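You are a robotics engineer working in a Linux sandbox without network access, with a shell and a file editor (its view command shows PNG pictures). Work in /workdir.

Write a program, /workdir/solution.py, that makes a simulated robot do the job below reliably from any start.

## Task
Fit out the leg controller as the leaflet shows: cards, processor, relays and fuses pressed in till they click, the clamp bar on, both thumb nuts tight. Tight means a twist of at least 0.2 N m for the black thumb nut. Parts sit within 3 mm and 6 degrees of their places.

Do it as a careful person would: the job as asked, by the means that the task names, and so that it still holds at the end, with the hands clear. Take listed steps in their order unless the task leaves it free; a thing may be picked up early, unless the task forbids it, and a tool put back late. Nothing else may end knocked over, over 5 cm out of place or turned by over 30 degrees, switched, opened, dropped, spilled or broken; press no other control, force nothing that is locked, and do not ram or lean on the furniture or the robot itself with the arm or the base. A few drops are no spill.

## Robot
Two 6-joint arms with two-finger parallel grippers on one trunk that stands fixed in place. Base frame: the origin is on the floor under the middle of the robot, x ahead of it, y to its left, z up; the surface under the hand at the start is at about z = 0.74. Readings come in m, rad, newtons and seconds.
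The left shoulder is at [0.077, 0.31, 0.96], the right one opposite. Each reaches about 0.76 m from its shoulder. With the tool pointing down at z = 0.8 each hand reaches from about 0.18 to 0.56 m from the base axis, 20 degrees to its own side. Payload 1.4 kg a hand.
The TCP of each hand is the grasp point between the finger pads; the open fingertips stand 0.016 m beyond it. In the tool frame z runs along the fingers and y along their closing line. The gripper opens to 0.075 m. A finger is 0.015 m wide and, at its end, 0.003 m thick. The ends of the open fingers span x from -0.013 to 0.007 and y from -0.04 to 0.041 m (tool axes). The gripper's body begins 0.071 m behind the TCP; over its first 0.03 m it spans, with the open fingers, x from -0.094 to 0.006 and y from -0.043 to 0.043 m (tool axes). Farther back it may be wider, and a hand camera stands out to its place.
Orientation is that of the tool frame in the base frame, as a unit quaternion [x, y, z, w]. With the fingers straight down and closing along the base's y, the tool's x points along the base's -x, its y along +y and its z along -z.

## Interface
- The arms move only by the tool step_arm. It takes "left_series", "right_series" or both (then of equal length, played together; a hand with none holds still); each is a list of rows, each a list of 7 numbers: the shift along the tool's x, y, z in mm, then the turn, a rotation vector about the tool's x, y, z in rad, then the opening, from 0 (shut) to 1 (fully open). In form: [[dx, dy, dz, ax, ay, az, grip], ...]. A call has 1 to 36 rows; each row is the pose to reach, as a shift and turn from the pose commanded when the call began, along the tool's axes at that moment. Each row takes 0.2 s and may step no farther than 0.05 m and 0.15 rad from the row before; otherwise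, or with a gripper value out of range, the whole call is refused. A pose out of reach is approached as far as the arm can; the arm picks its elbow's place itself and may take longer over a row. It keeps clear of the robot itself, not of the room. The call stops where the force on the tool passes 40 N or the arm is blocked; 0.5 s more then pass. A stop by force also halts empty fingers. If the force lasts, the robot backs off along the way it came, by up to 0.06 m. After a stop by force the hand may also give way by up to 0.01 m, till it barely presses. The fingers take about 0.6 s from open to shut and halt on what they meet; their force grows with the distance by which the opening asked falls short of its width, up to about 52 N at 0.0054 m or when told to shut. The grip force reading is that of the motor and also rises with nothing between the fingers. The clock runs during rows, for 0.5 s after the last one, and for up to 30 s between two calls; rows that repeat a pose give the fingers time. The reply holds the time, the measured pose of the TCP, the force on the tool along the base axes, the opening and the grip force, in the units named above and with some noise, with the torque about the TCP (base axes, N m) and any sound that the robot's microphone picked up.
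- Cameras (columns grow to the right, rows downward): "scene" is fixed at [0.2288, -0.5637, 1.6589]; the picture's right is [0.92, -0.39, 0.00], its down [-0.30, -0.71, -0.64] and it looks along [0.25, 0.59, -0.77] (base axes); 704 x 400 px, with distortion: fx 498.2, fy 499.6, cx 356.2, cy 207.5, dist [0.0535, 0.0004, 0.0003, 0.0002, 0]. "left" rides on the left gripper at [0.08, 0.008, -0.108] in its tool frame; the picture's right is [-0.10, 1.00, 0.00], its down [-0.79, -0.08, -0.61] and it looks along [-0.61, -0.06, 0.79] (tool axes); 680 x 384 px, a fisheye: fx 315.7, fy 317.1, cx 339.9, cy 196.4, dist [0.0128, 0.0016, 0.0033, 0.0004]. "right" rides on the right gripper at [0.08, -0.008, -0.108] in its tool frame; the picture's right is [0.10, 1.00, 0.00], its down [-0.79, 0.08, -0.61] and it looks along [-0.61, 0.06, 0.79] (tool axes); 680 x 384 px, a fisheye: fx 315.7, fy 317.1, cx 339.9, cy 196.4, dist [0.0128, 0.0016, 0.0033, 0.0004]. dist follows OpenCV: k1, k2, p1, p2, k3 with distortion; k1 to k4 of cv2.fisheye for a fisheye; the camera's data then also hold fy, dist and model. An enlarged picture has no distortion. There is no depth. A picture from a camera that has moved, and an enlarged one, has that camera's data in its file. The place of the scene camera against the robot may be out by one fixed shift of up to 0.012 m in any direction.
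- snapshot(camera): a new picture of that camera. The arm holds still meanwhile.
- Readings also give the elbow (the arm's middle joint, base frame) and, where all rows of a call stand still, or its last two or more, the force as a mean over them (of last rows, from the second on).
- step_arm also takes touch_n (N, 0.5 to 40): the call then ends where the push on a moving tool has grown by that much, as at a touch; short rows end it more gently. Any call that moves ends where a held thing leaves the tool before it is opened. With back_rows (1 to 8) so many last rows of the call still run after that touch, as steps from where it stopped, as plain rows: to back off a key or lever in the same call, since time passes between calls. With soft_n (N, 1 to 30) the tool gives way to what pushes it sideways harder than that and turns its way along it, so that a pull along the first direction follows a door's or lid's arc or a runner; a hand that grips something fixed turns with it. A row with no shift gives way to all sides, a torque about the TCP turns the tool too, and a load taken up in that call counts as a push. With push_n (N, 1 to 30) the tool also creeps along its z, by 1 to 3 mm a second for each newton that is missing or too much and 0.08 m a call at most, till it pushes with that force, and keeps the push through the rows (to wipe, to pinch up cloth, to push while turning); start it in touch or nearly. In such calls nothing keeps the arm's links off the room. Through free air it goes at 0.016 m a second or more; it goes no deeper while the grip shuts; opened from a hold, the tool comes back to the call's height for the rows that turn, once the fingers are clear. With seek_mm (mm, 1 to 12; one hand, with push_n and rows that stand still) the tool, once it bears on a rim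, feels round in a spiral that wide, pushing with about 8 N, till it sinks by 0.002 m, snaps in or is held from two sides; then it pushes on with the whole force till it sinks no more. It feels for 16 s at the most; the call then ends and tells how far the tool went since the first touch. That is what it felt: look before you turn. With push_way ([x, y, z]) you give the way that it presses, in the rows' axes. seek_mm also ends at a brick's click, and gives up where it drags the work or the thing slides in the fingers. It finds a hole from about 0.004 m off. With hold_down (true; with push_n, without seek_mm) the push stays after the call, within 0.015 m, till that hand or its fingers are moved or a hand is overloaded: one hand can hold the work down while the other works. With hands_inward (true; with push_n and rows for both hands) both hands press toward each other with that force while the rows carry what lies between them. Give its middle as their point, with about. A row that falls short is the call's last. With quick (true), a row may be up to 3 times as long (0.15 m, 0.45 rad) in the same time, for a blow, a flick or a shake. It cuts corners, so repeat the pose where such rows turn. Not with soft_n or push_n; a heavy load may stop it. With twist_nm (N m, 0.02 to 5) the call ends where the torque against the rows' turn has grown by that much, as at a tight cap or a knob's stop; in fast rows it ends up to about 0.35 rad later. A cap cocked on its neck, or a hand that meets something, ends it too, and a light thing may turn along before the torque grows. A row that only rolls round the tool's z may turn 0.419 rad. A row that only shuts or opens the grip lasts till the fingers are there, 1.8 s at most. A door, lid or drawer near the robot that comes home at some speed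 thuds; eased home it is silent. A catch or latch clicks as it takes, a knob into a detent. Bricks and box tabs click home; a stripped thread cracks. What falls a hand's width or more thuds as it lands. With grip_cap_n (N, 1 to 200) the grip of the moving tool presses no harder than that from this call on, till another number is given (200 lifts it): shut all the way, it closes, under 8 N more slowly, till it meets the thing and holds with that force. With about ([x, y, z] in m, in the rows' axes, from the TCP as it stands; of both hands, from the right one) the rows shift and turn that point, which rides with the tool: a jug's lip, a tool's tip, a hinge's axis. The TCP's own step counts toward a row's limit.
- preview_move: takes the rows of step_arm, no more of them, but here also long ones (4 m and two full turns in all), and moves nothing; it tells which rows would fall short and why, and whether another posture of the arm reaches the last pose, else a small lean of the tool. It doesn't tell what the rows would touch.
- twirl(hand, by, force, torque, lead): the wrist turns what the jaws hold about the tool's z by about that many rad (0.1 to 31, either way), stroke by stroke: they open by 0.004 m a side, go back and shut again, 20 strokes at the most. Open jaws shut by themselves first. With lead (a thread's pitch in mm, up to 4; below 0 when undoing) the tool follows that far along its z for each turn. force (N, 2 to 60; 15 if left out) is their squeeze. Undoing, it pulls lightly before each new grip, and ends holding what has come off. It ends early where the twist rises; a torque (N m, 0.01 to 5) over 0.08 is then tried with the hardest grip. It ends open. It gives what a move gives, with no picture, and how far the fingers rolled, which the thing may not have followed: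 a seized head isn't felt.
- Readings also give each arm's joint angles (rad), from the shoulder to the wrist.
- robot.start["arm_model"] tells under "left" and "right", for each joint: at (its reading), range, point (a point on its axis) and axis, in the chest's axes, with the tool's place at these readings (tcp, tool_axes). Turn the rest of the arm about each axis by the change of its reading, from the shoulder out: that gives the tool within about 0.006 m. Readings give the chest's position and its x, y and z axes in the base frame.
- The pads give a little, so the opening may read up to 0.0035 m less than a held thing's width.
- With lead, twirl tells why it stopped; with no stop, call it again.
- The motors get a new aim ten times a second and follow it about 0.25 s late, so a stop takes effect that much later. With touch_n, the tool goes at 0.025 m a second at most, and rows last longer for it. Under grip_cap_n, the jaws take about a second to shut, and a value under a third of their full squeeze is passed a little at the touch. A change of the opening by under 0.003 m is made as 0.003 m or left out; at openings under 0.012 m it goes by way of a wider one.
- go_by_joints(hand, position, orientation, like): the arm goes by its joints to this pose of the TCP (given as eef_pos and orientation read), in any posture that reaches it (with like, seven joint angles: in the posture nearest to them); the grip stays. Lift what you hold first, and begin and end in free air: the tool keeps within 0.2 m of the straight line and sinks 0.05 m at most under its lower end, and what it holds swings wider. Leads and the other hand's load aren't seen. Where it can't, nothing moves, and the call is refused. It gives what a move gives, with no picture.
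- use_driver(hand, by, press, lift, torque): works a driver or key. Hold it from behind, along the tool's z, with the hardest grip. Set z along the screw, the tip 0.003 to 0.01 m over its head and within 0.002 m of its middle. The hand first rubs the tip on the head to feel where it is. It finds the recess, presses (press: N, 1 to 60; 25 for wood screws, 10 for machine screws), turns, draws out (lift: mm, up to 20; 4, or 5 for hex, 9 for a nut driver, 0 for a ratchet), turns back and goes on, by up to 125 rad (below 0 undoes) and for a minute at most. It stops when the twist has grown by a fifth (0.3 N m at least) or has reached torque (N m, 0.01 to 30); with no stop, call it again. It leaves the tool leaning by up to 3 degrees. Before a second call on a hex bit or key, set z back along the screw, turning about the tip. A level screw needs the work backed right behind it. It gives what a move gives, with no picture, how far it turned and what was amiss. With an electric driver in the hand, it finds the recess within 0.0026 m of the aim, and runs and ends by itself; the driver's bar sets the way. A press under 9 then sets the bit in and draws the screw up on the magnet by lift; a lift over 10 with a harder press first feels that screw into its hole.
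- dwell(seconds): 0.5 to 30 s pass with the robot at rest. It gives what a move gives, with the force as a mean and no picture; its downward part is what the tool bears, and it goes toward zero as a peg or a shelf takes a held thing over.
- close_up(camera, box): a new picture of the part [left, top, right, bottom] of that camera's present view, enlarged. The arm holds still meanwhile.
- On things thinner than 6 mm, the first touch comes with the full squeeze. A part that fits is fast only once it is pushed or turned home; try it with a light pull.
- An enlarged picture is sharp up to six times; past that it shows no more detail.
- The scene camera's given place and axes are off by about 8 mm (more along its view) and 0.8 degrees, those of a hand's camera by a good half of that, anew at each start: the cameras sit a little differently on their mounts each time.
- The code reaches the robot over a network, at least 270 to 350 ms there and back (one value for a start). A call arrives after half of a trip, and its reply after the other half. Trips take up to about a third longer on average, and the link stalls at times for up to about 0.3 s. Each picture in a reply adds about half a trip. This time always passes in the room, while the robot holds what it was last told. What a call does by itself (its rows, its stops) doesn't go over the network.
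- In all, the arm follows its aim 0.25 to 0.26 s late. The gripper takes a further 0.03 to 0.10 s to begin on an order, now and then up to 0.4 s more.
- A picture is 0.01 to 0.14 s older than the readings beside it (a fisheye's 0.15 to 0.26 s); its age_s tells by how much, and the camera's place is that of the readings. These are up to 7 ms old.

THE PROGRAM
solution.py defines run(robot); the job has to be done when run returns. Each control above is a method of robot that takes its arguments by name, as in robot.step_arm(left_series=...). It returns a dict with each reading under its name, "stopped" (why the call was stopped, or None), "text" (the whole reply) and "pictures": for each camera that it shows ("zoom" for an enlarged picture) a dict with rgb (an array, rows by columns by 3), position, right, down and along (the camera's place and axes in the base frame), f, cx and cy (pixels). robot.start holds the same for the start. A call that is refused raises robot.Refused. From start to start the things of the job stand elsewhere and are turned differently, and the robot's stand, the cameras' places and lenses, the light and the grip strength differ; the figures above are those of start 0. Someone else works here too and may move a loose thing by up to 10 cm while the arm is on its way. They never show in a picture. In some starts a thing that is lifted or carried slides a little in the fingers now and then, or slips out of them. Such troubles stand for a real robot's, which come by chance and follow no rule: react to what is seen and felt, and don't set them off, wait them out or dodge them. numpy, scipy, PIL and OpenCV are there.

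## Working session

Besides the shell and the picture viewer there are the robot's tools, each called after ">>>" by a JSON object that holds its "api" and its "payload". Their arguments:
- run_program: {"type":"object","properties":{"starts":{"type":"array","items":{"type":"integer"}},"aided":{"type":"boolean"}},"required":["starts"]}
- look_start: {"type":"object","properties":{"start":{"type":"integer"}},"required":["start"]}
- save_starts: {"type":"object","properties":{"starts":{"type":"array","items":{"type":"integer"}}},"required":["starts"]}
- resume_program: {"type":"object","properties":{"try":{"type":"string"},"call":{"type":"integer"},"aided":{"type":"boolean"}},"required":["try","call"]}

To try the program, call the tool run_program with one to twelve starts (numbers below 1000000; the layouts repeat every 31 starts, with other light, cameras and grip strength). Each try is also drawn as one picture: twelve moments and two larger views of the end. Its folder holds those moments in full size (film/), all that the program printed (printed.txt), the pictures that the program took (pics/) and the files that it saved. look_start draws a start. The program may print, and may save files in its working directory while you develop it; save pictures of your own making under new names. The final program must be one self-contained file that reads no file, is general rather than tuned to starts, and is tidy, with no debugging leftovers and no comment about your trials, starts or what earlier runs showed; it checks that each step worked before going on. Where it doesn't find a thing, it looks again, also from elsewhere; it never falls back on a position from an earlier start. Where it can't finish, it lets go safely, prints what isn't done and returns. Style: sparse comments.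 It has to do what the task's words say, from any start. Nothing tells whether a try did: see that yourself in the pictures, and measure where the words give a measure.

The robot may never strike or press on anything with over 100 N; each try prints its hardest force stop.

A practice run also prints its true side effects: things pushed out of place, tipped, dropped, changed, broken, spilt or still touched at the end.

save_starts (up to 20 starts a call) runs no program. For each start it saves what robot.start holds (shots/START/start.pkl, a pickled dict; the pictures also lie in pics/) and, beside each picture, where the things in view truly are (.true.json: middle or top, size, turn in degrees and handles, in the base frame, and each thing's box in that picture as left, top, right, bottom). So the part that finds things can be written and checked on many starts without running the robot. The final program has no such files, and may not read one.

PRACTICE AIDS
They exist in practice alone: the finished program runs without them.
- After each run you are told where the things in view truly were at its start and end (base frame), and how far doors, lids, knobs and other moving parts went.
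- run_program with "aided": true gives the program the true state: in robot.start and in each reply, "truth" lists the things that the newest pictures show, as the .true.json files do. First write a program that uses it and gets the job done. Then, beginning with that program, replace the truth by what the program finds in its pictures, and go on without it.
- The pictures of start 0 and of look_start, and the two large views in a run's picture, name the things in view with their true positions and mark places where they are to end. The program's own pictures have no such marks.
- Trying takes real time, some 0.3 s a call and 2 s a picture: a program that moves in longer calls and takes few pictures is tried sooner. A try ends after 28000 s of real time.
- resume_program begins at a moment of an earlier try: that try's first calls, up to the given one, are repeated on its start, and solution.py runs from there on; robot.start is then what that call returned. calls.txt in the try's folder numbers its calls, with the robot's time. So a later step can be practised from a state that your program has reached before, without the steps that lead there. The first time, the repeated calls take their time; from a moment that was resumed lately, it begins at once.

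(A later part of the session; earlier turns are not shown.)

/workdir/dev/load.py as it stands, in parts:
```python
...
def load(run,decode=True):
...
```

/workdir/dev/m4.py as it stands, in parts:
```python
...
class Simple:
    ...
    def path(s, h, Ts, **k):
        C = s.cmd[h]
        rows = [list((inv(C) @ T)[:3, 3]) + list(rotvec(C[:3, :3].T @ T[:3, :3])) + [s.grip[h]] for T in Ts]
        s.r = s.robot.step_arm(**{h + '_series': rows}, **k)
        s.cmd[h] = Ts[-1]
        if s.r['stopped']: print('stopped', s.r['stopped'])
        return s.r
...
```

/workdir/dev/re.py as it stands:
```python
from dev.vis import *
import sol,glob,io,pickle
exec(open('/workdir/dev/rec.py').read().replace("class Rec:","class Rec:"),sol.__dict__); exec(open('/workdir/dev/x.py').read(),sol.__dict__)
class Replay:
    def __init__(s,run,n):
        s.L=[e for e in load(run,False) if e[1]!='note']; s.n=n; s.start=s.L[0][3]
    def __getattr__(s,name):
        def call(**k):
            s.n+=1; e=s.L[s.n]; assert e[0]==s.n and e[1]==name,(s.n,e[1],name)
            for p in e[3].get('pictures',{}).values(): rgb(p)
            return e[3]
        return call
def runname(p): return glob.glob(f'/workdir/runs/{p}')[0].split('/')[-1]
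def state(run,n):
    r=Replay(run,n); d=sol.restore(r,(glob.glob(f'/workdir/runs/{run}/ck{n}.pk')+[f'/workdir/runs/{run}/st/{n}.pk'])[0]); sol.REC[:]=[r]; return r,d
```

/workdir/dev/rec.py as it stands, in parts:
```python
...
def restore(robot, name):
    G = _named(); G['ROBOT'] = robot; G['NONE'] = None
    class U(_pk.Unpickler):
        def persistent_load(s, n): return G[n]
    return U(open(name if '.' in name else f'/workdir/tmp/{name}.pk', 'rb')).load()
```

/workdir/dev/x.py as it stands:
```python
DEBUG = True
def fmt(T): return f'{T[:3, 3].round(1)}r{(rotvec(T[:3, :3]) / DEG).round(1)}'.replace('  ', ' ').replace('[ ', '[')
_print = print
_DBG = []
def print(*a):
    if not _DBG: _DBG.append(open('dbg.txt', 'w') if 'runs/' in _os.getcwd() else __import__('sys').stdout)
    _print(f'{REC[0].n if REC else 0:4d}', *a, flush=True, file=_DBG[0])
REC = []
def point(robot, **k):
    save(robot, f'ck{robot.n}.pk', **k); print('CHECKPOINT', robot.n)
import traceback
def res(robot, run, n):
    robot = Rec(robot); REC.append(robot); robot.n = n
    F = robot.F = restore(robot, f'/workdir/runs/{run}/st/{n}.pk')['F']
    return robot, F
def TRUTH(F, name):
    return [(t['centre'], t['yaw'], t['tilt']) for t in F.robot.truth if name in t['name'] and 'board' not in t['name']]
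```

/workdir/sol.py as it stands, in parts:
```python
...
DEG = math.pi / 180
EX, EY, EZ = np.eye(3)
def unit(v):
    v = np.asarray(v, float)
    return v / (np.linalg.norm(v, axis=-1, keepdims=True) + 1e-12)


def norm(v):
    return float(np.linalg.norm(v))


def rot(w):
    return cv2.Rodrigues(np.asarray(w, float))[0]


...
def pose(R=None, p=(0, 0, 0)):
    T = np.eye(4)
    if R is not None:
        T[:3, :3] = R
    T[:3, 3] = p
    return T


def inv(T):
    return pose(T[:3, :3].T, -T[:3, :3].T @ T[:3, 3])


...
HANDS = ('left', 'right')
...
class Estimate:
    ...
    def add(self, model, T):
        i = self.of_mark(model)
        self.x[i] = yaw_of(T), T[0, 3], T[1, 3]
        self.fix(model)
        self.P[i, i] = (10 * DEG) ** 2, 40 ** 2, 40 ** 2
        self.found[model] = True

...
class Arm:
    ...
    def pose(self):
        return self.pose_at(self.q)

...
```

>>> {"api": "run_program", "payload": {"starts": [1,2,3,4,5,14,9,20], "aided": true}}

```text
start 1: the program ran to its end; ended at 4190 s after 1800 calls; force stops 0; side effects: none; picture: runs/043_start1/film.png
truly, at the start (base frame, m): leg controller chassis middle [0.497, -0.07, 0.785], turned 3.0 degrees; orange clamp bar middle [0.548, 0.226, 0.763], turned -92.0 degrees; purple motor card middle [0.484, 0.31, 0.775], turned -92.0 degrees; purple motor card middle [0.482, 0.254, 0.775], turned -92.0 degrees; purple motor card middle [0.481, 0.198, 0.775], turned -92.0 degrees; purple motor card middle [0.457, 0.11, 0.756], turned 1.0 degrees; yellow blade fuse middle [0.562, -0.362, 0.755], turned 100.0 degrees; green blade fuse middle [0.484, -0.219, 0.755], turned -176.0 degrees; orange blade fuse middle [0.475, -0.445, 0.755], turned -76.0 degrees; red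 blade fuse middle [0.458, -0.273, 0.755], turned -108.0 degrees; blue power relay middle [0.609, -0.494, 0.754], turned -59.0 degrees; blue power relay middle [0.413, -0.437, 0.751], turned 7.0 degrees; red processor module middle [0.537, -0.205, 0.762], turned -174.0 degrees; black thumb nut middle [0.505, 0.361, 0.752], turned 149.0 degrees; black thumb nut middle [0.621, 0.248, 0.758], turned 126.0 degrees; fuse and relay board middle [0.53, -0.326, 0.753], turned -87.0 degrees
truly, at the end (base frame, m): leg controller chassis middle [0.496, -0.07, 0.785], turned 4.0 degrees; orange clamp bar middle [0.494, -0.028, 0.814], turned -177.0 degrees; purple motor card middle [0.55, -0.024, 0.787], turned 4.0 degrees; purple motor card middle [0.478, -0.029, 0.787], turned 4.0 degrees; purple motor card middle [0.442, -0.031, 0.787], turned 4.0 degrees; purple motor card middle [0.514, -0.027, 0.787], turned 4.0 degrees; yellow blade fuse middle [0.397, -0.114, 0.78], turned 4.0 degrees; green blade fuse middle [0.423, -0.112, 0.781], turned 4.0 degrees; orange blade fuse middle [0.449, -0.111, 0.78], turned 4.0 degrees; red blade fuse middle [0.475, -0.109, 0.78], turned 4.0 degrees; blue power relay middle [0.598, -0.101, 0.781], turned 4.0 degrees; blue power relay middle [0.56, -0.104, 0.782], turned -176.0 degrees; red processor module middle [0.516, -0.106, 0.777], turned 4.0 degrees; black thumb nut middle [0.593, -0.021, 0.825], turned -18.0 degrees; black thumb nut middle [0.393, -0.034, 0.825], turned 52.0 degrees; fuse and relay board middle [0.53, -0.326, 0.753], turned -87.0 degrees

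start 2: the program ran to its end; ended at 3084 s after 1476 calls; force stops 0; side effects: none; picture: runs/043_start2/film.png
truly, at the start (base frame, m): leg controller chassis middle [0.51, -0.063, 0.785], turned -15.0 degrees; orange clamp bar middle [0.542, 0.23, 0.763], turned -90.0 degrees; purple motor card middle [0.476, 0.311, 0.775], turned -90.0 degrees; purple motor card middle [0.476, 0.255, 0.775], turned -90.0 degrees; purple motor card middle [0.476, 0.199, 0.775], turned -90.0 degrees; purple motor card middle [0.49, 0.107, 0.756], turned 18.0 degrees; yellow blade fuse middle [0.541, -0.466, 0.749], turned -103.0 degrees; green blade fuse middle [0.445, -0.207, 0.755], turned 122.0 degrees; orange blade fuse middle [0.403, -0.428, 0.744], turned -164.0 degrees; red blade fuse middle [0.485, -0.328, 0.755], turned 144.0 degrees; blue power relay middle [0.576, -0.363, 0.762], turned 116.0 degrees; blue power relay middle [0.499, -0.495, 0.754], turned -47.0 degrees; red processor module middle [0.502, -0.27, 0.763], turned -45.0 degrees; black thumb nut middle [0.592, 0.26, 0.758], turned -90.0 degrees; black thumb nut middle [0.605, 0.187, 0.758], turned -73.0 degrees; fuse and relay board middle [0.53, -0.33, 0.753], turned -90.0 degrees
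truly, at the end (base frame, m): leg controller chassis middle [0.511, -0.063, 0.785], turned -15.0 degrees; orange clamp bar middle [0.522, -0.022, 0.814], turned -15.0 degrees; purple motor card middle [0.507, -0.018, 0.787], turned -15.0 degrees; purple motor card middle [0.542, -0.027, 0.787], turned -15.0 degrees; purple motor card middle [0.472, -0.009, 0.787], turned -15.0 degrees; purple motor card middle [0.576, -0.036, 0.787], turned -15.0 degrees; yellow blade fuse middle [0.402, -0.073, 0.78], turned 165.0 degrees; green blade fuse middle [0.428, -0.079, 0.78], turned 165.0 degrees; orange blade fuse middle [0.453, -0.086, 0.78], turned 165.0 degrees; red blade fuse middle [0.478, -0.093, 0.78], turned -15.0 degrees; blue power relay middle [0.561, -0.115, 0.781], turned -15.0 degrees; blue power relay middle [0.597, -0.125, 0.781], turned 165.0 degrees; red processor module middle [0.518, -0.104, 0.776], turned -15.0 degrees; black thumb nut middle [0.425, 0.004, 0.825], turned -173.0 degrees; black thumb nut middle [0.618, -0.048, 0.825], turned 150.0 degrees; fuse and relay board middle [0.53, -0.331, 0.753], turned -90.0 degrees

start 3: the program ran to its end; ended at 3111 s after 1469 calls; force stops 0; side effects: none; picture: runs/043_start3/film.png
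truly, at the start (base frame, m): leg controller chassis middle [0.528, 0.135, 0.785], turned -172.0 degrees; orange clamp bar middle [0.53, 0.385, 0.763], turned -85.0 degrees; purple motor card middle [0.457, 0.46, 0.775], turned -85.0 degrees; purple motor card middle [0.462, 0.405, 0.775], turned -85.0 degrees; purple motor card middle [0.467, 0.351, 0.776], turned -85.0 degrees; purple motor card middle [0.447, 0.324, 0.762], turned 95.0 degrees; yellow blade fuse middle [0.49, -0.317, 0.75], turned -94.0 degrees; green blade fuse middle [0.523, -0.16, 0.755], turned 2.0 degrees; orange blade fuse middle [0.592, -0.256, 0.755], turned 164.0 degrees; red blade fuse middle [0.55, -0.065, 0.755], turned 90.0 degrees; blue power relay middle [0.469, -0.235, 0.762], turned -17.0 degrees; blue power relay middle [0.583, -0.209, 0.762], turned 32.0 degrees; red processor module middle [0.555, -0.108, 0.764], turned -90.0 degrees; black thumb nut middle [0.576, 0.483, 0.758], turned 104.0 degrees; black thumb nut middle [0.431, 0.515, 0.753], turned -176.0 degrees; motor card board middle [0.522, 0.385, 0.753], turned -85.0 degrees
truly, at the end (base frame, m): leg controller chassis middle [0.528, 0.135, 0.785], turned -172.0 degrees; orange clamp bar middle [0.534, 0.095, 0.814], turned -172.0 degrees; purple motor card middle [0.478, 0.086, 0.787], turned -172.0 degrees; purple motor card middle [0.513, 0.091, 0.787], turned -172.0 degrees; purple motor card middle [0.549, 0.096, 0.787], turned -172.0 degrees; purple motor card middle [0.585, 0.101, 0.787], turned -172.0 degrees; yellow blade fuse middle [0.624, 0.187, 0.78], turned 8.0 degrees; green blade fuse middle [0.598, 0.184, 0.781], turned 8.0 degrees; orange blade fuse middle [0.572, 0.18, 0.78], turned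 8.0 degrees; red blade fuse middle [0.547, 0.176, 0.78], turned 8.0 degrees; blue power relay middle [0.461, 0.164, 0.781], turned -172.0 degrees; blue power relay middle [0.424, 0.159, 0.781], turned -172.0 degrees; red processor module middle [0.505, 0.171, 0.776], turned -172.0 degrees; black thumb nut middle [0.435, 0.08, 0.825], turned -28.0 degrees; black thumb nut middle [0.633, 0.107, 0.827], turned -121.0 degrees; motor card board middle [0.521, 0.385, 0.753], turned -84.0 degrees

start 4: the program ran to its end; ended at 2553 s after 1204 calls; force stops 0; side effects: none; picture: runs/043_start4/film.png
truly, at the start (base frame, m): leg controller chassis middle [0.566, 0.139, 0.785], turned -89.0 degrees; orange clamp bar middle [0.539, 0.425, 0.763], turned -91.0 degrees; purple motor card middle [0.474, 0.507, 0.775], turned -91.0 degrees; purple motor card middle [0.474, 0.451, 0.775], turned -91.0 degrees; purple motor card middle [0.465, 0.295, 0.752], turned -88.0 degrees; purple motor card middle [0.416, 0.353, 0.752], turned -1.0 degrees; yellow blade fuse middle [0.412, -0.252, 0.749], turned 168.0 degrees; green blade fuse middle [0.531, -0.02, 0.755], turned -112.0 degrees; orange blade fuse middle [0.591, -0.096, 0.755], turned -112.0 degrees; red blade fuse middle [0.449, -0.002, 0.755], turned 90.0 degrees; blue power relay middle [0.599, -0.237, 0.762], turned -97.0 degrees; blue power relay middle [0.47, -0.184, 0.762], turned -78.0 degrees; red processor module middle [0.514, -0.093, 0.764], turned 134.0 degrees; black thumb nut middle [0.475, 0.573, 0.753], turned 9.0 degrees; black thumb nut middle [0.598, 0.461, 0.758], turned -143.0 degrees; motor card board middle [0.531, 0.425, 0.753], turned -91.0 degrees
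truly, at the end (base frame, m): leg controller chassis middle [0.566, 0.139, 0.785], turned -89.0 degrees; orange clamp bar middle [0.539, 0.425, 0.763], turned -91.0 degrees; purple motor card middle [0.607, 0.156, 0.787], turned -89.0 degrees; purple motor card middle [0.607, 0.192, 0.787], turned -89.0 degrees; purple motor card middle [0.609, 0.12, 0.788], turned -89.0 degrees; purple motor card middle [0.61, 0.084, 0.787], turned -89.0 degrees; yellow blade fuse middle [0.375, -0.25, 0.744], turned 61.0 degrees; green blade fuse middle [0.595, -0.382, 0.744], turned 168.0 degrees; orange blade fuse middle [0.527, 0.188, 0.78], turned -89.0 degrees; red blade fuse middle [0.527, 0.162, 0.78], turned -89.0 degrees; blue power relay middle [0.529, 0.076, 0.781], turned -89.0 degrees; blue power relay middle [0.53, 0.038, 0.781], turned 91.0 degrees; red processor module middle [0.528, 0.12, 0.776], turned -89.0 degrees; black thumb nut middle [0.475, 0.573, 0.753], turned 9.0 degrees; black thumb nut middle [0.598, 0.461, 0.758], turned -143.0 degrees; motor card board middle [0.531, 0.425, 0.753], turned -91.0 degrees

start 5: the program ran to its end; ended at 2783 s after 1289 calls; force stops 1, the hardest at 40 N; side effects: none; picture: runs/043_start5/film.png
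truly, at the start (base frame, m): leg controller chassis middle [0.509, 0.132, 0.785], turned -91.0 degrees; orange clamp bar middle [0.535, 0.428, 0.763], turned -90.0 degrees; purple motor card middle [0.47, 0.51, 0.775], turned -90.0 degrees; purple motor card middle [0.469, 0.454, 0.775], turned -90.0 degrees; purple motor card middle [0.469, 0.398, 0.775], turned -90.0 degrees; purple motor card middle [0.457, 0.298, 0.754], turned -79.0 degrees; yellow blade fuse middle [0.52, -0.273, 0.75], turned -82.0 degrees; green blade fuse middle [0.438, -0.072, 0.755], turned -169.0 degrees; orange blade fuse middle [0.562, -0.103, 0.755], turned 161.0 degrees; red blade fuse middle [0.468, -0.102, 0.768], turned -90.0 degrees; blue power relay middle [0.536, -0.171, 0.762], turned -162.0 degrees; blue power relay middle [0.436, -0.233, 0.762], turned -163.0 degrees; red processor module middle [0.555, -0.058, 0.764], turned -90.0 degrees; black thumb nut middle [0.585, 0.409, 0.758], turned -75.0 degrees; black thumb nut middle [0.595, 0.353, 0.758], turned -77.0 degrees; motor card board middle [0.527, 0.428, 0.753], turned -90.0 degrees
truly, at the end (base frame, m): leg controller chassis middle [0.507, 0.132, 0.785], turned -91.0 degrees; orange clamp bar middle [0.55, 0.132, 0.814], turned 89.0 degrees; purple motor card middle [0.549, 0.111, 0.787], turned -91.0 degrees; purple motor card middle [0.55, 0.183, 0.787], turned -91.0 degrees; purple motor card middle [0.55, 0.147, 0.787], turned -91.0 degrees; purple motor card middle [0.549, 0.075, 0.787], turned -91.0 degrees; yellow blade fuse middle [0.471, 0.235, 0.78], turned -91.0 degrees; green blade fuse middle [0.47, 0.209, 0.781], turned 89.0 degrees; orange blade fuse middle [0.47, 0.183, 0.78], turned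 -91.0 degrees; red blade fuse middle [0.47, 0.157, 0.78], turned -91.0 degrees; blue power relay middle [0.468, 0.033, 0.781], turned -91.0 degrees; blue power relay middle [0.468, 0.071, 0.781], turned -91.0 degrees; red processor module middle [0.469, 0.115, 0.776], turned -91.0 degrees; black thumb nut middle [0.551, 0.232, 0.825], turned -105.0 degrees; black thumb nut middle [0.548, 0.032, 0.825], turned -20.0 degrees; motor card board middle [0.526, 0.428, 0.753], turned -90.0 degrees

start 14: the program ran to its end; ended at 3997 s after 1730 calls; force stops 2, the hardest at 40 N; side effects: none; picture: runs/043_start14/film.png
truly, at the start (base frame, m): leg controller chassis middle [0.518, 0.067, 0.785], turned -1.0 degrees; orange clamp bar middle [0.545, 0.345, 0.763], turned -79.0 degrees; purple motor card middle [0.465, 0.413, 0.775], turned -79.0 degrees; purple motor card middle [0.476, 0.358, 0.775], turned -79.0 degrees; purple motor card middle [0.46, 0.321, 0.763], turned -79.0 degrees; purple motor card middle [0.503, 0.214, 0.756], turned 174.0 degrees; yellow blade fuse middle [0.518, -0.28, 0.755], turned 28.0 degrees; green blade fuse middle [0.48, -0.065, 0.744], turned -105.0 degrees; orange blade fuse middle [0.745, -0.345, 0.744], turned -167.0 degrees; red blade fuse middle [0.484, -0.179, 0.755], turned -8.0 degrees; blue power relay middle [0.573, -0.206, 0.762], turned 150.0 degrees; blue power relay middle [0.401, -0.209, 0.754], turned 170.0 degrees; red processor module middle [0.522, -0.097, 0.76], turned 23.0 degrees; black thumb nut middle [0.45, 0.448, 0.758], turned -66.0 degrees; black thumb nut middle [0.63, 0.226, 0.751], turned 162.0 degrees; motor card board middle [0.537, 0.344, 0.753], turned -79.0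 degrees
truly, at the end (base frame, m): leg controller chassis middle [0.518, 0.067, 0.785], turned -1.0 degrees; orange clamp bar middle [0.545, 0.345, 0.763], turned -79.0 degrees; purple motor card middle [0.467, 0.108, 0.788], turned -1.0 degrees; purple motor card middle [0.503, 0.108, 0.787], turned -1.0 degrees; purple motor card middle [0.539, 0.109, 0.788], turned -1.0 degrees; purple motor card middle [0.575, 0.108, 0.787], turned -1.0 degrees; yellow blade fuse middle [0.518, -0.281, 0.755], turned 28.0 degrees; green blade fuse middle [0.454, 0.034, 0.779], turned -178.0 degrees; orange blade fuse middle [0.467, 0.029, 0.78], turned 179.0 degrees; red blade fuse middle [0.493, 0.029, 0.78], turned 179.0 degrees; blue power relay middle [0.579, 0.028, 0.781], turned -1.0 degrees; blue power relay middle [0.617, 0.028, 0.781], turned 179.0 degrees; red processor module middle [0.535, 0.029, 0.776], turned 0.0 degrees; black thumb nut middle [0.45, 0.448, 0.758], turned -66.0 degrees; black thumb nut middle [0.63, 0.226, 0.751], turned 162.0 degrees; motor card board middle [0.537, 0.344, 0.753], turned -79.0 degrees

start 9: the program ran to its end; ended at 2943 s after 1315 calls; force stops 0; side effects: none; picture: runs/043_start9/film.png
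truly, at the start (base frame, m): leg controller chassis middle [0.52, 0.05, 0.785], turned -90.0 degrees; orange clamp bar middle [0.554, 0.328, 0.763], turned -89.0 degrees; purple motor card middle [0.487, 0.409, 0.775], turned -89.0 degrees; purple motor card middle [0.488, 0.353, 0.775], turned -89.0 degrees; purple motor card middle [0.489, 0.297, 0.775], turned -89.0 degrees; purple motor card middle [0.49, 0.241, 0.775], turned -89.0 degrees; yellow blade fuse middle [0.451, -0.292, 0.755], turned -77.0 degrees; green blade fuse middle [0.483, -0.093, 0.75], turned 93.0 degrees; orange blade fuse middle [0.48, -0.379, 0.744], turned -85.0 degrees; red blade fuse middle [0.462, -0.232, 0.755], turned -27.0 degrees; blue power relay middle [0.507, -0.312, 0.762], turned 175.0 degrees; blue power relay middle [0.561, -0.369, 0.755], turned -102.0 degrees; red processor module middle [0.533, -0.202, 0.765], turned -170.0 degrees; black thumb nut middle [0.601, 0.418, 0.758], turned -11.0 degrees; black thumb nut middle [0.595, 0.32, 0.758], turned -176.0 degrees; motor card board middle [0.546, 0.328, 0.753], turned -89.0 degrees
truly, at the end (base frame, m): leg controller chassis middle [0.516, 0.053, 0.785], turned -88.0 degrees; orange clamp bar middle [0.557, 0.055, 0.814], turned 92.0 degrees; purple motor card middle [0.56, -0.002, 0.787], turned -88.0 degrees; purple motor card middle [0.559, 0.034, 0.787], turned -88.0 degrees; purple motor card middle [0.557, 0.07, 0.787], turned -88.0 degrees; purple motor card middle [0.556, 0.106, 0.787], turned -88.0 degrees; yellow blade fuse middle [0.474, 0.153, 0.78], turned -88.0 degrees; green blade fuse middle [0.475, 0.127, 0.78], turned -88.0 degrees; orange blade fuse middle [0.476, 0.101, 0.78], turned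 92.0 degrees; red blade fuse middle [0.477, 0.075, 0.78], turned 92.0 degrees; blue power relay middle [0.48, -0.01, 0.781], turned -88.0 degrees; blue power relay middle [0.482, -0.049, 0.782], turned 92.0 degrees; red processor module middle [0.479, 0.034, 0.776], turned -88.0 degrees; black thumb nut middle [0.601, 0.418, 0.758], turned -11.0 degrees; black thumb nut middle [0.554, 0.155, 0.825], turned 12.0 degrees; motor card board middle [0.546, 0.328, 0.753], turned -89.0 degrees

start 20: the program ran to its end; ended at 2878 s after 1330 calls; force stops 0; side effects: none; picture: runs/043_start20/film.png
truly, at the start (base frame, m): leg controller chassis middle [0.507, -0.076, 0.785], turned 170.0 degrees; orange clamp bar middle [0.551, 0.228, 0.763], turned -80.0 degrees; purple motor card middle [0.472, 0.297, 0.775], turned -80.0 degrees; purple motor card middle [0.482, 0.242, 0.775], turned -80.0 degrees; purple motor card middle [0.503, 0.211, 0.774], turned -49.0 degrees; purple motor card middle [0.5, 0.132, 0.775], turned -80.0 degrees; yellow blade fuse middle [0.563, -0.204, 0.755], turned 123.0 degrees; green blade fuse middle [0.513, -0.322, 0.755], turned 8.0 degrees; orange blade fuse middle [0.394, -0.236, 0.744], turned -177.0 degrees; red blade fuse middle [0.445, -0.266, 0.755], turned 84.0 degrees; blue power relay middle [0.437, -0.452, 0.762], turned -115.0 degrees; blue power relay middle [0.609, -0.472, 0.751], turned 10.0 degrees; red processor module middle [0.544, -0.249, 0.764], turned -88.0 degrees; black thumb nut middle [0.602, 0.277, 0.758], turned -27.0 degrees; black thumb nut middle [0.626, 0.119, 0.758], turned 171.0 degrees; fuse and relay board middle [0.522, -0.322, 0.753], turned -88.0 degrees
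truly, at the end (base frame, m): leg controller chassis middle [0.507, -0.076, 0.785], turned 170.0 degrees; orange clamp bar middle [0.551, 0.228, 0.763], turned -80.0 degrees; purple motor card middle [0.48, -0.114, 0.787], turned 170.0 degrees; purple motor card middle [0.551, -0.126, 0.788], turned 170.0 degrees; purple motor card middle [0.516, -0.121, 0.787], turned 170.0 degrees; purple motor card middle [0.445, -0.108, 0.787], turned 170.0 degrees; yellow blade fuse middle [0.383, 0.172, 0.744], turned -176.0 degrees; green blade fuse middle [0.589, -0.052, 0.78], turned -10.0 degrees; orange blade fuse middle [0.563, -0.047, 0.78], turned -10.0 degrees; red blade fuse middle [0.537, -0.043, 0.78], turned -10.0 degrees; blue power relay middle [0.415, -0.022, 0.781], turned 170.0 degrees; blue power relay middle [0.453, -0.028, 0.781], turned -10.0 degrees; red processor module middle [0.496, -0.036, 0.776], turned 170.0 degrees; black thumb nut middle [0.602, 0.277, 0.758], turned -27.0 degrees; black thumb nut middle [0.626, 0.119, 0.758], turned 171.0 degrees; fuse and relay board middle [0.522, -0.322, 0.753], turned -88.0 degrees
```

```bash
cd /workdir; dev/sm 043 12
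```

```text
== 043_start1: 76 115 156 213 252 289 367 655 843 1072 1131 1172 1511 1799  2932s
 461 TROUBLE Trouble the red fuse does not find its slots 
 523 TROUBLE Trouble the red fuse does not find its slots 
 590 TROUBLE Trouble the red fuse does not find its slots 
 751 TROUBLE Trouble the orange fuse does not find its slots 
 818 TROUBLE Trouble the orange fuse does not find its slots 
 940 TROUBLE Trouble the green fuse does not find its slots 
1004 TROUBLE Trouble the green fuse does not find its slots 
1344 TROUBLE Lost the thumb nut has left its stud 
1377 TROUBLE Lost the thumb nut has left its stud 
1405 TROUBLE Lost the thumb nut has left its stud 
1434 TROUBLE Lost the thumb nut has left its stud 
1467 TROUBLE Lost the thumb nut has left its stud 
== 043_start14: 76 119 193 269 314 370 454 513 624  967s
 552 TROUBLE Trouble the fingers did not get round the orange fuse 
 554 TROUBLE Trouble the right arm was stopped in row 3 (right hand): the force on the tool passed its limit at 40 N (the readings are from after the 
 557 TROUBLE Trouble the right arm was stopped in row 7 (right hand): the force on the tool passed its limit at 40 N (the readings are from after the 
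 697 TROUBLE Lost the green fuse is not where it was 
 767 TROUBLE Trouble no green fuse was found 
 827 TROUBLE Trouble no green fuse was found 
 887 TROUBLE Trouble no green fuse was found 
 947 TROUBLE Trouble no green fuse was found 
1007 TROUBLE Trouble no green fuse was found 
1067 TROUBLE Trouble no green fuse was found 
1127 TROUBLE Trouble no green fuse was found 
1187 TROUBLE Trouble no green fuse was found 
== 043_start2: 75 117 158 215 254 328 392 450 547 604 730 769 999 1475  2241s
 283 TROUBLE Trouble the relay does not show as expected 
 705 TROUBLE Trouble the yellow fuse does not find its slots 
 995 twists 0.02 [-0.01 0.03 0.05 -0.01 0.02 0.08 0.02 0.06 -0.01 0.11 0.2 0.26 0.3 0.34 0.48]
1471 twists 0.03 [0.04 0.07 0.2 0.2 0.24 0.39 0.4 ]
1476 END []
== 043_start20: 73 108 167 227 267 324 417 470 544 666  974s
 566 TROUBLE Trouble the green fuse does not show as expected 
 576 TROUBLE Trouble the green fuse does not show as expected 
 586 TROUBLE Trouble the green fuse does not show as expected 
 596 TROUBLE Trouble the green fuse does not show as expected 
 689 TROUBLE Trouble the yellow fuse does not show as expected 
 699 TROUBLE Trouble the yellow fuse does not show as expected 
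 709 TROUBLE Trouble the yellow fuse does not show as expected 
 719 TROUBLE Trouble the yellow fuse does not show as expected 
 773 TROUBLE Trouble the yellow fuse cannot be gripped 
 816 TROUBLE Trouble the yellow fuse cannot be gripped 
 857 TROUBLE Trouble the yellow fuse cannot be gripped 
 899 TROUBLE Trouble the yellow fuse cannot be gripped 
== 043_start3: 74 114 154 231 274 331 431 569 757 813 871 911 1091 1468  2352s
 527 TROUBLE Trouble the red fuse does not find its slots 
 666 TROUBLE Trouble the orange fuse does not find its slots 
 729 TROUBLE Trouble the orange fuse does not find its slots 
1087 twists 0.02 [0.16 0.17 0.29 0.33 0.44 0.48]
1229 twists 0.02 [ 0.02 0.06 0.02 -0.02 0.02 0. 0.06 0.18 0.34 0.39]
1233 TROUBLE Trouble the thumb nut is not home 
1417 twists 0.03 [ 0.02 0.04 0.08 0.03 -0.04 0.04 0.19 0.31 0.18 0.39]
1464 twists 0.03 [ 0.03 -0.01 0.02 0.04 0.03 0.39 0.44]
1469 END []
== 043_start4: 73 113 188 264 345 413 498 591 818  1285s
 350 TROUBLE Lost the relay is not where it was 
 513 TROUBLE Trouble the fingers did not get round the red fuse 
 532 TROUBLE Trouble the fingers did not get round the red fuse 
 596 TROUBLE Lost the orange fuse is not where it was 
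 730 TROUBLE Trouble the orange fuse does not find its slots 
 794 TROUBLE Trouble the orange fuse does not find its slots 
 832 TROUBLE Trouble the fingers did not get round the green fuse 
 848 TROUBLE Trouble the fingers did not get round the green fuse 
 863 TROUBLE Trouble the fingers did not get round the green fuse 
 895 TROUBLE Trouble the fingers did not get round the green fuse 
 912 TROUBLE Trouble the fingers did not get round the green fuse 
 927 TROUBLE Trouble the fingers did not get round the green fuse 
== 043_start5: 95 178 242 299 359 419 479 542 605 661 718 759 986 1288  2065s
 308 TROUBLE Trouble the left arm was stopped in row 2 (left hand): the force on the tool passed its limit at 40 N (the readings are from after the st
 982 twists 0.02 [ 0.04 0.02 -0.01 0.04 0.05 0.05 0.05 0.04 0.05 0.12 0.11 0.19 0.2 0.29 0.34 0.42]
1261 twists 0.03 [0.16 0.19 0.15 0.13 0.15 0.21 0.12 0.2 0.27 0.22 0.21 0.23 0.19 0.23 0.22 0.56]
1284 twists 0.03 [0.2 0.24 0.24 0.22 0.23 0.23 0.29 0.31 0.33 0.31 0.29 0.32 0.29 0.33 0.38 0.39]
1289 END []
== 043_start9: 72 111 150 188 231 286 342 397 452 513 571 629  984s
 812 twists 0.04 [0.29 0.46 0.29 0.31 0.2 0.24 0.2 0.18 0.16 0.24 0.14 0.16 0.14 0.14 0.14 0.04 0.05 0.04 0.08]
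 817 TROUBLE Trouble the fingers did not get round the thumb nut 
 839 TROUBLE Lost the thumb nut has left its stud 
 871 TROUBLE Lost the thumb nut has left its stud 
 900 TROUBLE Lost the thumb nut has left its stud 
 935 TROUBLE Lost the thumb nut has left its stud 
 957 TROUBLE Trouble the thumb nut is not on its stud 
 979 TROUBLE Lost the thumb nut has left its stud 
1016 TROUBLE Trouble the fingers did not get round the thumb nut 
1043 TROUBLE Trouble the fingers did not get round the thumb nut 
1063 TROUBLE Lost the thumb nut has left its stud 
1097 TROUBLE Lost the thumb nut has left its stud 
```

```bash
cd /workdir && W=120 dev/lg 043_start1 400 470; W=120 dev/lg 043_start1 590 655 | grep -v pushed;  grep -n "FUSE_SEATS\|def fuse_model" -A7 src/25_things.py | head -50
```

```text
 402 bring left 1.7 1.7 False
 404 offset [-3.3 -2.7 37.9]r[-0.2 -0.1 -0.5]
 407 offset [0.2 -0.4 20.8]r[-0.1 0. 0.1]
 412 landed [2.3 -0.1 11.4]r[-0.1 -0.4 0.3] [0. 0.]
 415 offset [3.3 -1.9 13.5]r[0.1 -0.4 0. ]
 419 offset [3.9 -4. 12.5]r[-0.8 0.6 -0.8]
 425 offset [1.8 -4. 27.9]r[-0.4 -0.6 -0.1]
 433 landed [1.9 0. 11.7]r[-0.6 -0.4 0.1] [0.45 0.36]
 436 offset [2.9 -0.9 12.8]r[-0.3 -0.3 0.1]
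 440 offset [2.4 -0.8 12.9]r[-0.4 0.8 -0.5]
 445 offset [-0.4 -1.1 20.2]r[0.2 0.1 -0.2]
 451 landed [2.2 -2.8 12.2]r[-0.2 -0.2 0.1] [ 0.45 -0.27]
 454 offset [2.1 -3.3 12.8]r[-0.4 -0.1 -0.1]
 458 offset [2. -3.5 12.5]r[0.1 0.6 -0.6]
 461 TROUBLE Trouble the red fuse does not find its slots 
 464 bring left 4.3 4.3 False
 466 offset [-0.8 -0.3 29.1]r[0.4 0.3 -0.2]
 469 offset [1.1 -1.8 23.1]r[-0.2 -0.3 0.2]
 590 TROUBLE Trouble the red fuse does not find its slots 
 595 bring left 8.5 8.5 False
 598 offset [0.9 2.1 20.4]r[0.9 0.7 0.2]
 601 offset [2.9 -3.8 28.8]r[-0.7 -0.6 0.1]
 607 landed [-0.2 -0.8 10.3]r[-0.1 -0. -0.1] [0. 0.]
 610 offset [1.7 -2.6 12.9]r[-0.2 -0.3 0. ]
 614 offset [1.9 -3.6 12.5]r[-0.1 0. -0.3]
 620 offset [-1.8 0.3 17.1]r[0.2 0.1 0. ]
 625 landed [-0.9 -0.8 11.3]r[-0.3 -0. -0.2] [-0.65 0.3 ]
 628 offset [1.2 -1.7 14.3]r[-0.6 -0.4 0.1]
 632 offset [-0.3 -1.3 12.5]r[-0.1 0.2 -0.3]
 638 offset [0.2 -0.6 20.4]r[0.1 -0.3 0.1]
 644 landed [0.2 0.2 11.2]r[-0.1 -0.2 -0. ] [-1. 0.8]
 647 offset [1. 0.6 12.2]r[-0. -0.3 0.1]
 649 ! stopped in row 2 (left hand): it sank and bears again, or is held from two sides; the commanded pose is now the m
 651 offset [0.6 2. 1.5]r[0.4 1. 0.2]
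 655 time red fuse 1160 60
32:FUSE_SEATS = [(-102 + 26 * i, -38, 35.6) for i in range(4)]
33-RELAY_SEATS = [(62, -38, 34.6), (100, -38, 34.6)]
34-PROCESSOR_SEAT = (18, -38, 32.0)
35-POSTS = [(-100, 42), (100, 42)]
36-
37-
38-def chassis_model():
39-    z = PCB_TOP
--
47:    for (x, y, top), colour in zip(FUSE_SEATS, FUSE_COLOURS):
48-        solids += [box(span(x, 13), span(y, 34), (z, top), 'black'),
49-                   box(span(x, 13), span(-61, 7.2), (z, z + 0.1), colour)]
50-        solids += [slit(span(x, 1.3), span(y + s * 8.2, 8.3), top) for s in (-1, 1)]
51-    for x, y, top in RELAY_SEATS:
52-        solids.append(box(span(x, 25), span(y, 31), (z, top), 'cream'))
53-        solids += [slit(span(x + a, 1.3), span(y + b, 6.6), top) for a in (-6, 6) for b in (-8, 8)]
54-    for post in POSTS:
--
108:def fuse_model(colour):
109-    return Model([box(span(0, 8.4), span(0, 28.8), (0, 19.5), colour, 0.7),
110-                  box(span(0, 9.4), span(0, 29), (17.8, 21), colour, 0.6)] +
111-                 [box(span(0, 0.8), span(y, 7.8), (-10.8, 0), 'metal') for y in (-8.2, 8.2)])
112-
113-
114-def bar_model():
115-    a = np.linspace(-1, 1, 9) * math.pi / 2
```

```bash
cd /workdir && export OMP_NUM_THREADS=1 OPENBLAS_NUM_THREADS=1; cat > dev/ld.py <<'E'
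# python3 -m dev.ld RUNNO... : landings, belief against truth
from dev.re import *
from sol import *
import re as _re, pickle
def vec(l): return np.array([float(x) for x in l.split('[')[1].split(']')[0].split()])
def truths(run):
    f=f'/workdir/runs/{run}/truth.pk'
    try: return pickle.load(open(f,'rb'))
    except Exception: pass
    T={n:r['truth'] for n,name,k,r in load(run,False) if name=='close_up' and r.get('truth')}
    pickle.dump(T,open(f,'wb')); return T
rows=[]
for no in sys.argv[1:]:
  for d in sorted(glob.glob(f'/workdir/runs/{no}_*')):
    run=d.split('/')[-1]; T=truths(run); lines=open(d+'/dbg.txt').read().split('\n'); pend=[]
    for i,l in enumerate(lines):
        w=l.split()
        if len(w)>2 and w[1]=='bring': hand=w[2]
        if len(w)>2 and w[1]=='landed':
            nxt=next((m for m in lines[i+1:] if ' offset ' in m),None)
            if nxt: pend.append((int(w[0]),vec(l),int(nxt.split()[0]),vec(nxt),hand))
        if len(w)>2 and w[1]=='time':
            name=' '.join(w[2:-2]); n=int(w[0]); key=name.split()[0] if 'fuse' in name else name.split()[-1]
            def find(m,near=None):
                c=[np.array(t['centre'])*1000 for t in T.get(m,[]) if key in t['name'] and name.split()[-1] in t['name'] and 'board' not in t['name']]
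                return min(c,key=lambda p:norm(p-near)) if c and near is not None else c
            if pend and key not in('bar','nut'):
                m=pend[-1][2]; ch=[t for t in T[m] if 'chassis' in t['name']]
                if ch:
                    top=[p for p in find(m) if norm(p[:2]-np.array(ch[0]['centre'][:2])*1000)<130]
                    last=max(top,key=lambda p:p[2]) if top else None
                    refs=[find(k,last) for k in T if n<k<n+150] if last is not None else []
                    refs=[p for p in refs if p is not None and len(p) and norm(p-last)<14]
                    if refs:
                        ref=np.mean(refs[:6],0); R=rot(EZ*ch[0]['yaw']*DEG)
                        for a,la,b,of,h in pend:
                            p=find(b,ref)
                            if p is not None and len(p): rows.append((run,a,name,h,la,of,R.T@(p-ref)))
            pend=[]
pickle.dump(rows,open('/workdir/tmp/ld.pk','wb'))
for kind,top in (('card',7.55),('processor',7),('relay',10),('fuse',10.8)):
    R=[r for r in rows if kind in r[2] and norm(r[6][:2])<9]
    if not R: continue
    la,of,tr=[np.array([r[k] for r in R]) for k in (4,5,6)]; ok=tr[:,2]<top-1.5
    print(kind,len(R),'in',ok.sum(),'| landed rms ok',np.sqrt((la[ok,:2]**2).mean(0)),'bad',np.sqrt((la[~ok,:2]**2).mean(0)),'| belief-truth rms ok',np.sqrt(((of-tr)[ok]**2).mean(0)),'bad',np.sqrt(((of-tr)[~ok]**2).mean(0)))
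    if kind=='fuse':
        for r in R:
            if r[6][2]>top-1.5: print('  ',r[0][4:],r[1],r[3][0],r[4],r[5],r[6].round(1))
E
python3 -m dev.ld 043 2>&1 | cut -c6-200 | head -56
```

```text
card 36 in 28 | landed rms ok [0.77 0.97] bad [0.76 0.59] | belief-truth rms ok [0.77 0.83 0.71] bad [0.74 0.47 0.43]
processor 8 in 5 | landed rms ok [0.55 0.7 ] bad [0.31 0.99] | belief-truth rms ok [0.22 0.45 0.72] bad [0.12 0.45 0.41]
relay 19 in 15 | landed rms ok [0.86 0.63] bad [0.76 0.6 ] | belief-truth rms ok [0.75 0.75 1.03] bad [0.78 0.74 0.93]
fuse 72 in 20 | landed rms ok [0.65 0.71] bad [1.07 1.09] | belief-truth rms ok [0.69 1.33 1.63] bad [0.47 2.15 1.73]
   start1 412 l [ 2.3 -0.1 11.4] [ 3.3 -1.9 13.5] [ 2.8 -4.2 12. ]
   start1 433 l [ 1.9  0.  11.7] [ 2.9 -0.9 12.8] [ 2.8 -3.2 11. ]
   start1 451 l [ 2.2 -2.8 12.2] [ 2.1 -3.3 12.8] [ 1.7 -5.1 11. ]
   start1 475 l [ 0.4  0.5 11.4] [ 2.1 -1.2 12.7] [ 1.8 -4.1 11. ]
   start1 496 l [ 0.4 -0.5 11.2] [ 2.6 -1.6 12.6] [ 1.8 -4.1 11. ]
   start1 513 l [ 0.9  0.6 11.5] [ 2.3 -0.8 12.8] [ 1.8 -3.1 11. ]
   start1 538 l [ 0.2 -0.1 11.2] [ 1.9 -1.6 12.6] [ 1.8 -4.1 11. ]
   start1 558 l [-0.  -2.6 11.9] [ 0.8 -3.3 12.5] [ 0.7 -6.  11. ]
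   start1 580 l [ 1.3 -0.9 11.5] [ 2.5 -1.3 12.5] [ 1.8 -4.1 11. ]
   start1 607 l [-0.2 -0.8 10.3] [ 1.7 -2.6 12.9] [ 1.7 -5.1 11. ]
   start1 625 l [-0.9 -0.8 11.3] [ 1.2 -1.7 14.3] [ 0.8 -4.  13. ]
   start1 644 l [ 0.2  0.2 11.2] [ 1.   0.6 12.2] [ 0.9 -2.  11. ]
   start1 700 l [ 0.7 -1.2 11.8] [ 2.1 -1.2 12.9] [ 1.8 -3.1 11. ]
   start1 720 l [ 1.1 -1.8 11.6] [ 2.7 -2.6 12.6] [ 2.8 -4.2 11. ]
   start1 740 l [ 1.1 -2.5 11.5] [ 1.3 -2.5 12.5] [ 0.8 -4.  11. ]
   start1 769 l [ 0.8 -0.4 11.5] [ 1.9 -0.7 12.5] [ 1.9 -2.1 11. ]
   start1 788 l [ 0.7  0.1 11.5] [ 0.6 -1.5 12.5] [-0.2 -3.  11. ]
   start1 807 l [ 0.8 -2.7 11.5] [ 1.3 -4.  12.5] [ 0.7 -6.  11. ]
   start1 890 l [ 0.1 -1.2 11.9] [ 0.7 -1.4 12.4] [ 0.8 -4.  10. ]
   start1 910 l [ 0.2 -0.8 11.5] [ 0.6 -0.8 12.4] [ 0.8 -4.  10. ]
   start1 929 l [-1.   0.3 11.4] [-0.3 -0.2 12.3] [-0.2 -3.  10. ]
   start1 954 l [ 1.1 -0.3 11.6] [ 1.9 -1.  12.3] [ 1.8 -4.1 10. ]
   start1 974 l [ 0.5 -2.3 11.3] [ 2.3 -4.4 14.7] [ 2.6 -7.1 12. ]
   start1 993 l [ 1.6  0.1 11.4] [ 1.5 -0.4 12.3] [ 1.8 -3.1 10. ]
   start1 1019 l [ 0.8 -1.4 11.5] [ 1.1 -1.6 12.2] [ 1.8 -4.1 10. ]
   start1 1041 l [ 1.1  0.3 11.3] [ 1.7 -0.3 12.2] [ 1.8 -3.1 10. ]
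   start1 1061 l [ 0.4  0.3 11.3] [ 0.7  1.3 13.2] [ 0.9 -2.  11. ]
   start14 610 l [ 1.2  0.4 10.2] [ 0.7  0.  10.4] [ 1.  2. 11.]
   start2 534 l [ 2.9 -1.5 11.8] [ 1.4  0.1 12.2] [ 1.5 -1.7 11. ]
   start2 654 l [ 0.3 -0.4 13.8] [-2.   0.6 14.2] [-2.6 -1.7 11. ]
   start2 675 l [ 1.2 -0.9 13.8] [-0.6 -0.6 14.2] [-0.4 -2.2 11. ]
   start2 695 l [-0.7 -0.  13.3] [-2.5  0.9 14.1] [-2.9 -0.8 11. ]
   start3 478 l [-0.5 -0.8 11.8] [-1.7  0.8 12.4] [-1.7  2.3 11. ]
   start3 496 l [-1.8  1.1 11.6] [-3.   1.6 12.4] [-2.7  2.4 11. ]
   start3 517 l [-0.6 -0.4 11.8] [-1.4  0.8 12.3] [-0.7  2.1 11. ]
   start3 543 l [-1.8  0.2 12.1] [-1.9  0.6 12.2] [-1.7  2.3 11. ]
   start3 618 l [ 0.3 -0.8 12. ] [-2.1  0.4 12.4] [-1.7  2.3 11. ]
   start3 637 l [-0.4  0.2 11.6] [-1.3  1.9 12.4] [-0.6  3.1 11. ]
   start3 656 l [-1.1 -1.2 11.9] [-2.8 -0.6 12.3] [-3.   0.4 11. ]
   start3 683 l [ 0.4  0.8 11.6] [-0.7  1.3 12.2] [-0.6  3.1 11. ]
   start3 702 l [-1.1  1.1 11.9] [-1.9  1.5 12.9] [-1.6  3.2 11. ]
   start3 719 l [-1.9  1.  11.6] [-2.5  2.4 12.3] [-2.4  4.4 11. ]
   start3 745 l [-0.8 -0.6 11.5] [-1.9 -0.3 12. ] [-1.8  1.3 11. ]
   start4 680 l [-0.5  0.5 11.5] [ 0.2  0.5 11.6] [ 0.1  3.  11. ]
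   start4 699 l [-0.   0.4 11.3] [-0.1  0.2 11.6] [-1.  2. 11.]
   start4 719 l [ 1.1  1.9 11.4] [ 1.5  1.8 11.6] [ 1.1  4.  11. ]
   start4 745 l [-0.3  0.5 11.6] [-0.3  0.1 11.5] [-1.  2. 11.]
   start4 764 l [ 1.   0.6 11.5] [ 1.3  0.4 11.7] [ 1.1  3.  11. ]
   start4 783 l [-0.7  0.3 11.1] [-1.   0.2 11.5] [-1.  2. 11.]
   start5 512 l [ 0.3  0.8 10.9] [-0.1  0.3 12.6] [-1.  2. 11.]
   start5 591 l [-1.  -0.  11.9] [-0.9 -1.5 12.3] [-2. -1. 11.]
   start9 500 l [ 0.1 -0.1 12. ] [-0.7  0.8 12.5] [-2.  1. 11.]
```

```bash
cd /workdir && export OMP_NUM_THREADS=1 OPENBLAS_NUM_THREADS=1; cat > /tmp/a.py <<'E'
import sys,time; sys.path.insert(0,'/workdir')
from dev.re import *
from sol import *
rows=pickle.load(open('/workdir/tmp/ld.pk','rb')); seen=set(); import os
for run,a,name,h,la,of,tr in rows:
    if 'fuse' not in name or (run,name) in seen or norm(tr[:2])>9: continue
    seen.add((run,name))
    n=next(k for k in range(a,a+12) if os.path.exists(f'/workdir/runs/{run}/st/{k}.pk'))
    class R: pass
    d=sol.restore(R(),f'/workdir/runs/{run}/st/{n}.pk'); F=d['F']; arm=F.arms[HANDS.index(h)]; part=arm.part
    C=F.world.chassis; u=C[:3,:3].T@unit((arm.pose@arm.mount)[:3,3]-part.centre); e=of-tr
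    print(run[4:],n+1,name[:3],h[0],'w',round(part.width,1),'u',u.round(2),'along',round(e@u,1),'rest',(e-u*(e@u)).round(1),'z',tr[2].round(),'hold',sol.fmt(inv(part.held)))
E
python3 /tmp/a.py | cut -c6-170 | sed 's/  */ /g'
```

```text
start1 415 red l w 8.6 u [0.11 0.85 0.52] along 2.7 rest [ 0.2 -0.1 0.1] z 12.0 hold [-0.2 7.1 27. ]r[111.7 111.1 -28.5]
start1 703 ora l w 8.6 u [0.1 0.86 0.49] along 2.6 rest [-0. -0.3 0.6] z 11.0 hold [-0.3 4.1 26.1]r[110.3 110.8 -30.3]
start1 893 gre l w 8.6 u [0.1 0.85 0.52] along 3.5 rest [-0.4 -0.3 0.6] z 10.0 hold [-0. 6.4 32.2]r[110.6 110.6 -29.4]
start1 1125 yel l w 8.6 u [0.11 0.85 0.51] along 1.4 rest [-0. -0.2 0.3] z 6.0 hold [-0.1 7.3 27.3]r[110.5 112.2 -28.6]
start14 507 red l w 28.8 u [-0.73 0.07 0.68] along 1.1 rest [-0.1 -0.2 -0.1] z 6.0 hold [5.2 -0.1 21.1]r[0.1 164.8 0.4]
start14 613 ora l w 8.6 u [0.06 0.75 0.66] along -1.9 rest [-0.1 -0.6 0.7] z 11.0 hold [0. 4.2 22.1]r[119.4 119.4 -15.5]
start2 444 red l w 28.8 u [-0.87 0.03 0.49] along 0.4 rest [-0. -0.8 0. ] z 6.0 hold [-10.7 0.1 32.1]r[0.7 149.3 -0.5]
start2 537 ora l w 8.6 u [0.01 0.87 0.49] along 2.1 rest [-0.1 -0.1 0.2] z 11.0 hold [-0.1 6.5 27.1]r[110.8 110.8 -28.8]
start2 598 gre l w 8.6 u [0.03 0.87 0.5 ] along 1.1 rest [ 0.1 -0. 0.1] z 6.0 hold [0.1 5.4 27.6]r[111.2 110.8 -29.5]
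start2 657 yel l w 8.6 u [0.02 0.75 0.66] along 3.9 rest [ 0.6 -0.6 0.6] z 11.0 hold [-0. 4.2 23.3]r[119.5 119.5 -15.3]
start20 464 red l w 28.8 u [ 0.89 -0.05 0.46] along 1.3 rest [-0.3 0.1 0.6] z 5.0 hold [14.2 0. 27.6]r[-173.1 -0.4 48.1]
start20 538 ora r w 28.8 u [0.88 0.06 0.48] along 2.2 rest [-0.2 -0.1 0.4] z 5.0 hold [8.9 -0.4 21.9]r[-173.2 1.6 47.1]
start20 660 gre r w 28.8 u [0.85 0.07 0.52] along -0.8 rest [-0.4 1. 0.5] z 6.0 hold [10.8 -0.1 33.1]r[-173.2 0.3 48.3]
start3 481 red l w 8.6 u [-0.09 -0.75 0.66] along 2.0 rest [0.2 0. 0.1] z 11.0 hold [-0. -7.9 26. ]r[-119.4 118.5 13.7]
start3 621 ora l w 8.6 u [-0.09 -0.88 0.46] along 2.3 rest [-0.2 0.2 0.3] z 11.0 hold [0.3 -3.4 24.2]r[-110. 110.5 29.4]
start3 808 gre l w 8.6 u [0.09 0.04 0.99] along 2.6 rest [-0.9 -1.6 0.2] z 4.0 hold [0.1 -5.7 30.4]r[-108.1 -108. -32.8]
start3 865 yel l w 28.8 u [ 0.88 -0.08 0.47] along -0.9 rest [-0.1 -0.2 0.2] z 6.0 hold [10.7 0. 31.9]r[-173.2 -0.6 48.6]
start4 585 red l w 8.6 u [-0.05 -0.7 0.71] along 3.2 rest [ 0. -0.3 -0.3] z 5.0 hold [0. -4.8 30.4]r[-119.1 119.5 15.2]
start4 683 ora l w 8.6 u [-0.05 -0.72 0.69] along 2.2 rest [ 0.3 -0.9 -0.9] z 11.0 hold [-0. -2.8 23.3]r[-119.5 119.5 15.3]
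start5 515 red l w 8.6 u [-0.06 -0.87 0.49] along 2.2 rest [1.1 0.2 0.5] z 11.0 hold [-0. -4. 25.3]r[-110.4 110.4 29.7]
start5 594 ora l w 8.6 u [-0.04 -0.71 0.7 ] along 1.2 rest [1.1 0.4 0.5] z 11.0 hold [-0.2 -1.9 22.9]r[-121.9 118.9 14.8]
start5 653 gre l w 8.6 u [-0.06 -0.53 0.85] along 2.4 rest [-0.1 0.6 0.4] z 6.0 hold [0.1 -2.1 26.9]r[127.3 -127.2 0.6]
start5 710 yel l w 28.8 u [ 0.51 -0.08 0.86] along 1.9 rest [-0.3 -0.3 0.1] z 7.0 hold [-7.4 0.2 20.3]r[-179.3 0.7 0.2]
start9 391 red l w 28.8 u [-0.5 0.05 0.86] along 1.4 rest [ 0.2 -0.4 0.2] z 5.0 hold [7.3 -0. 19.2]r[0.7 179.6 0.3]
start9 446 ora l w 8.6 u [-0.04 -0.71 0.7 ] along 2.3 rest [-0.1 0.5 0.5] z 5.0 hold [0.1 -1.1 25.1]r[-119. 118.8 16.7]
start9 503 gre l w 28.8 u [ 0.51 -0.05 0.86] along 2.0 rest [ 0.3 -0.1 -0.2] z 11.0 hold [-6.2 -0. 19.4]r[-180. -0. -0.1]
start9 565 yel l w 8.6 u [-0.04 -0.55 0.84] along -0.6 rest [ 0.2 -0. -0. ] z 6.0 hold [-0.3 -2.8 25.4]r[-127.8 126.1 0.8]
```

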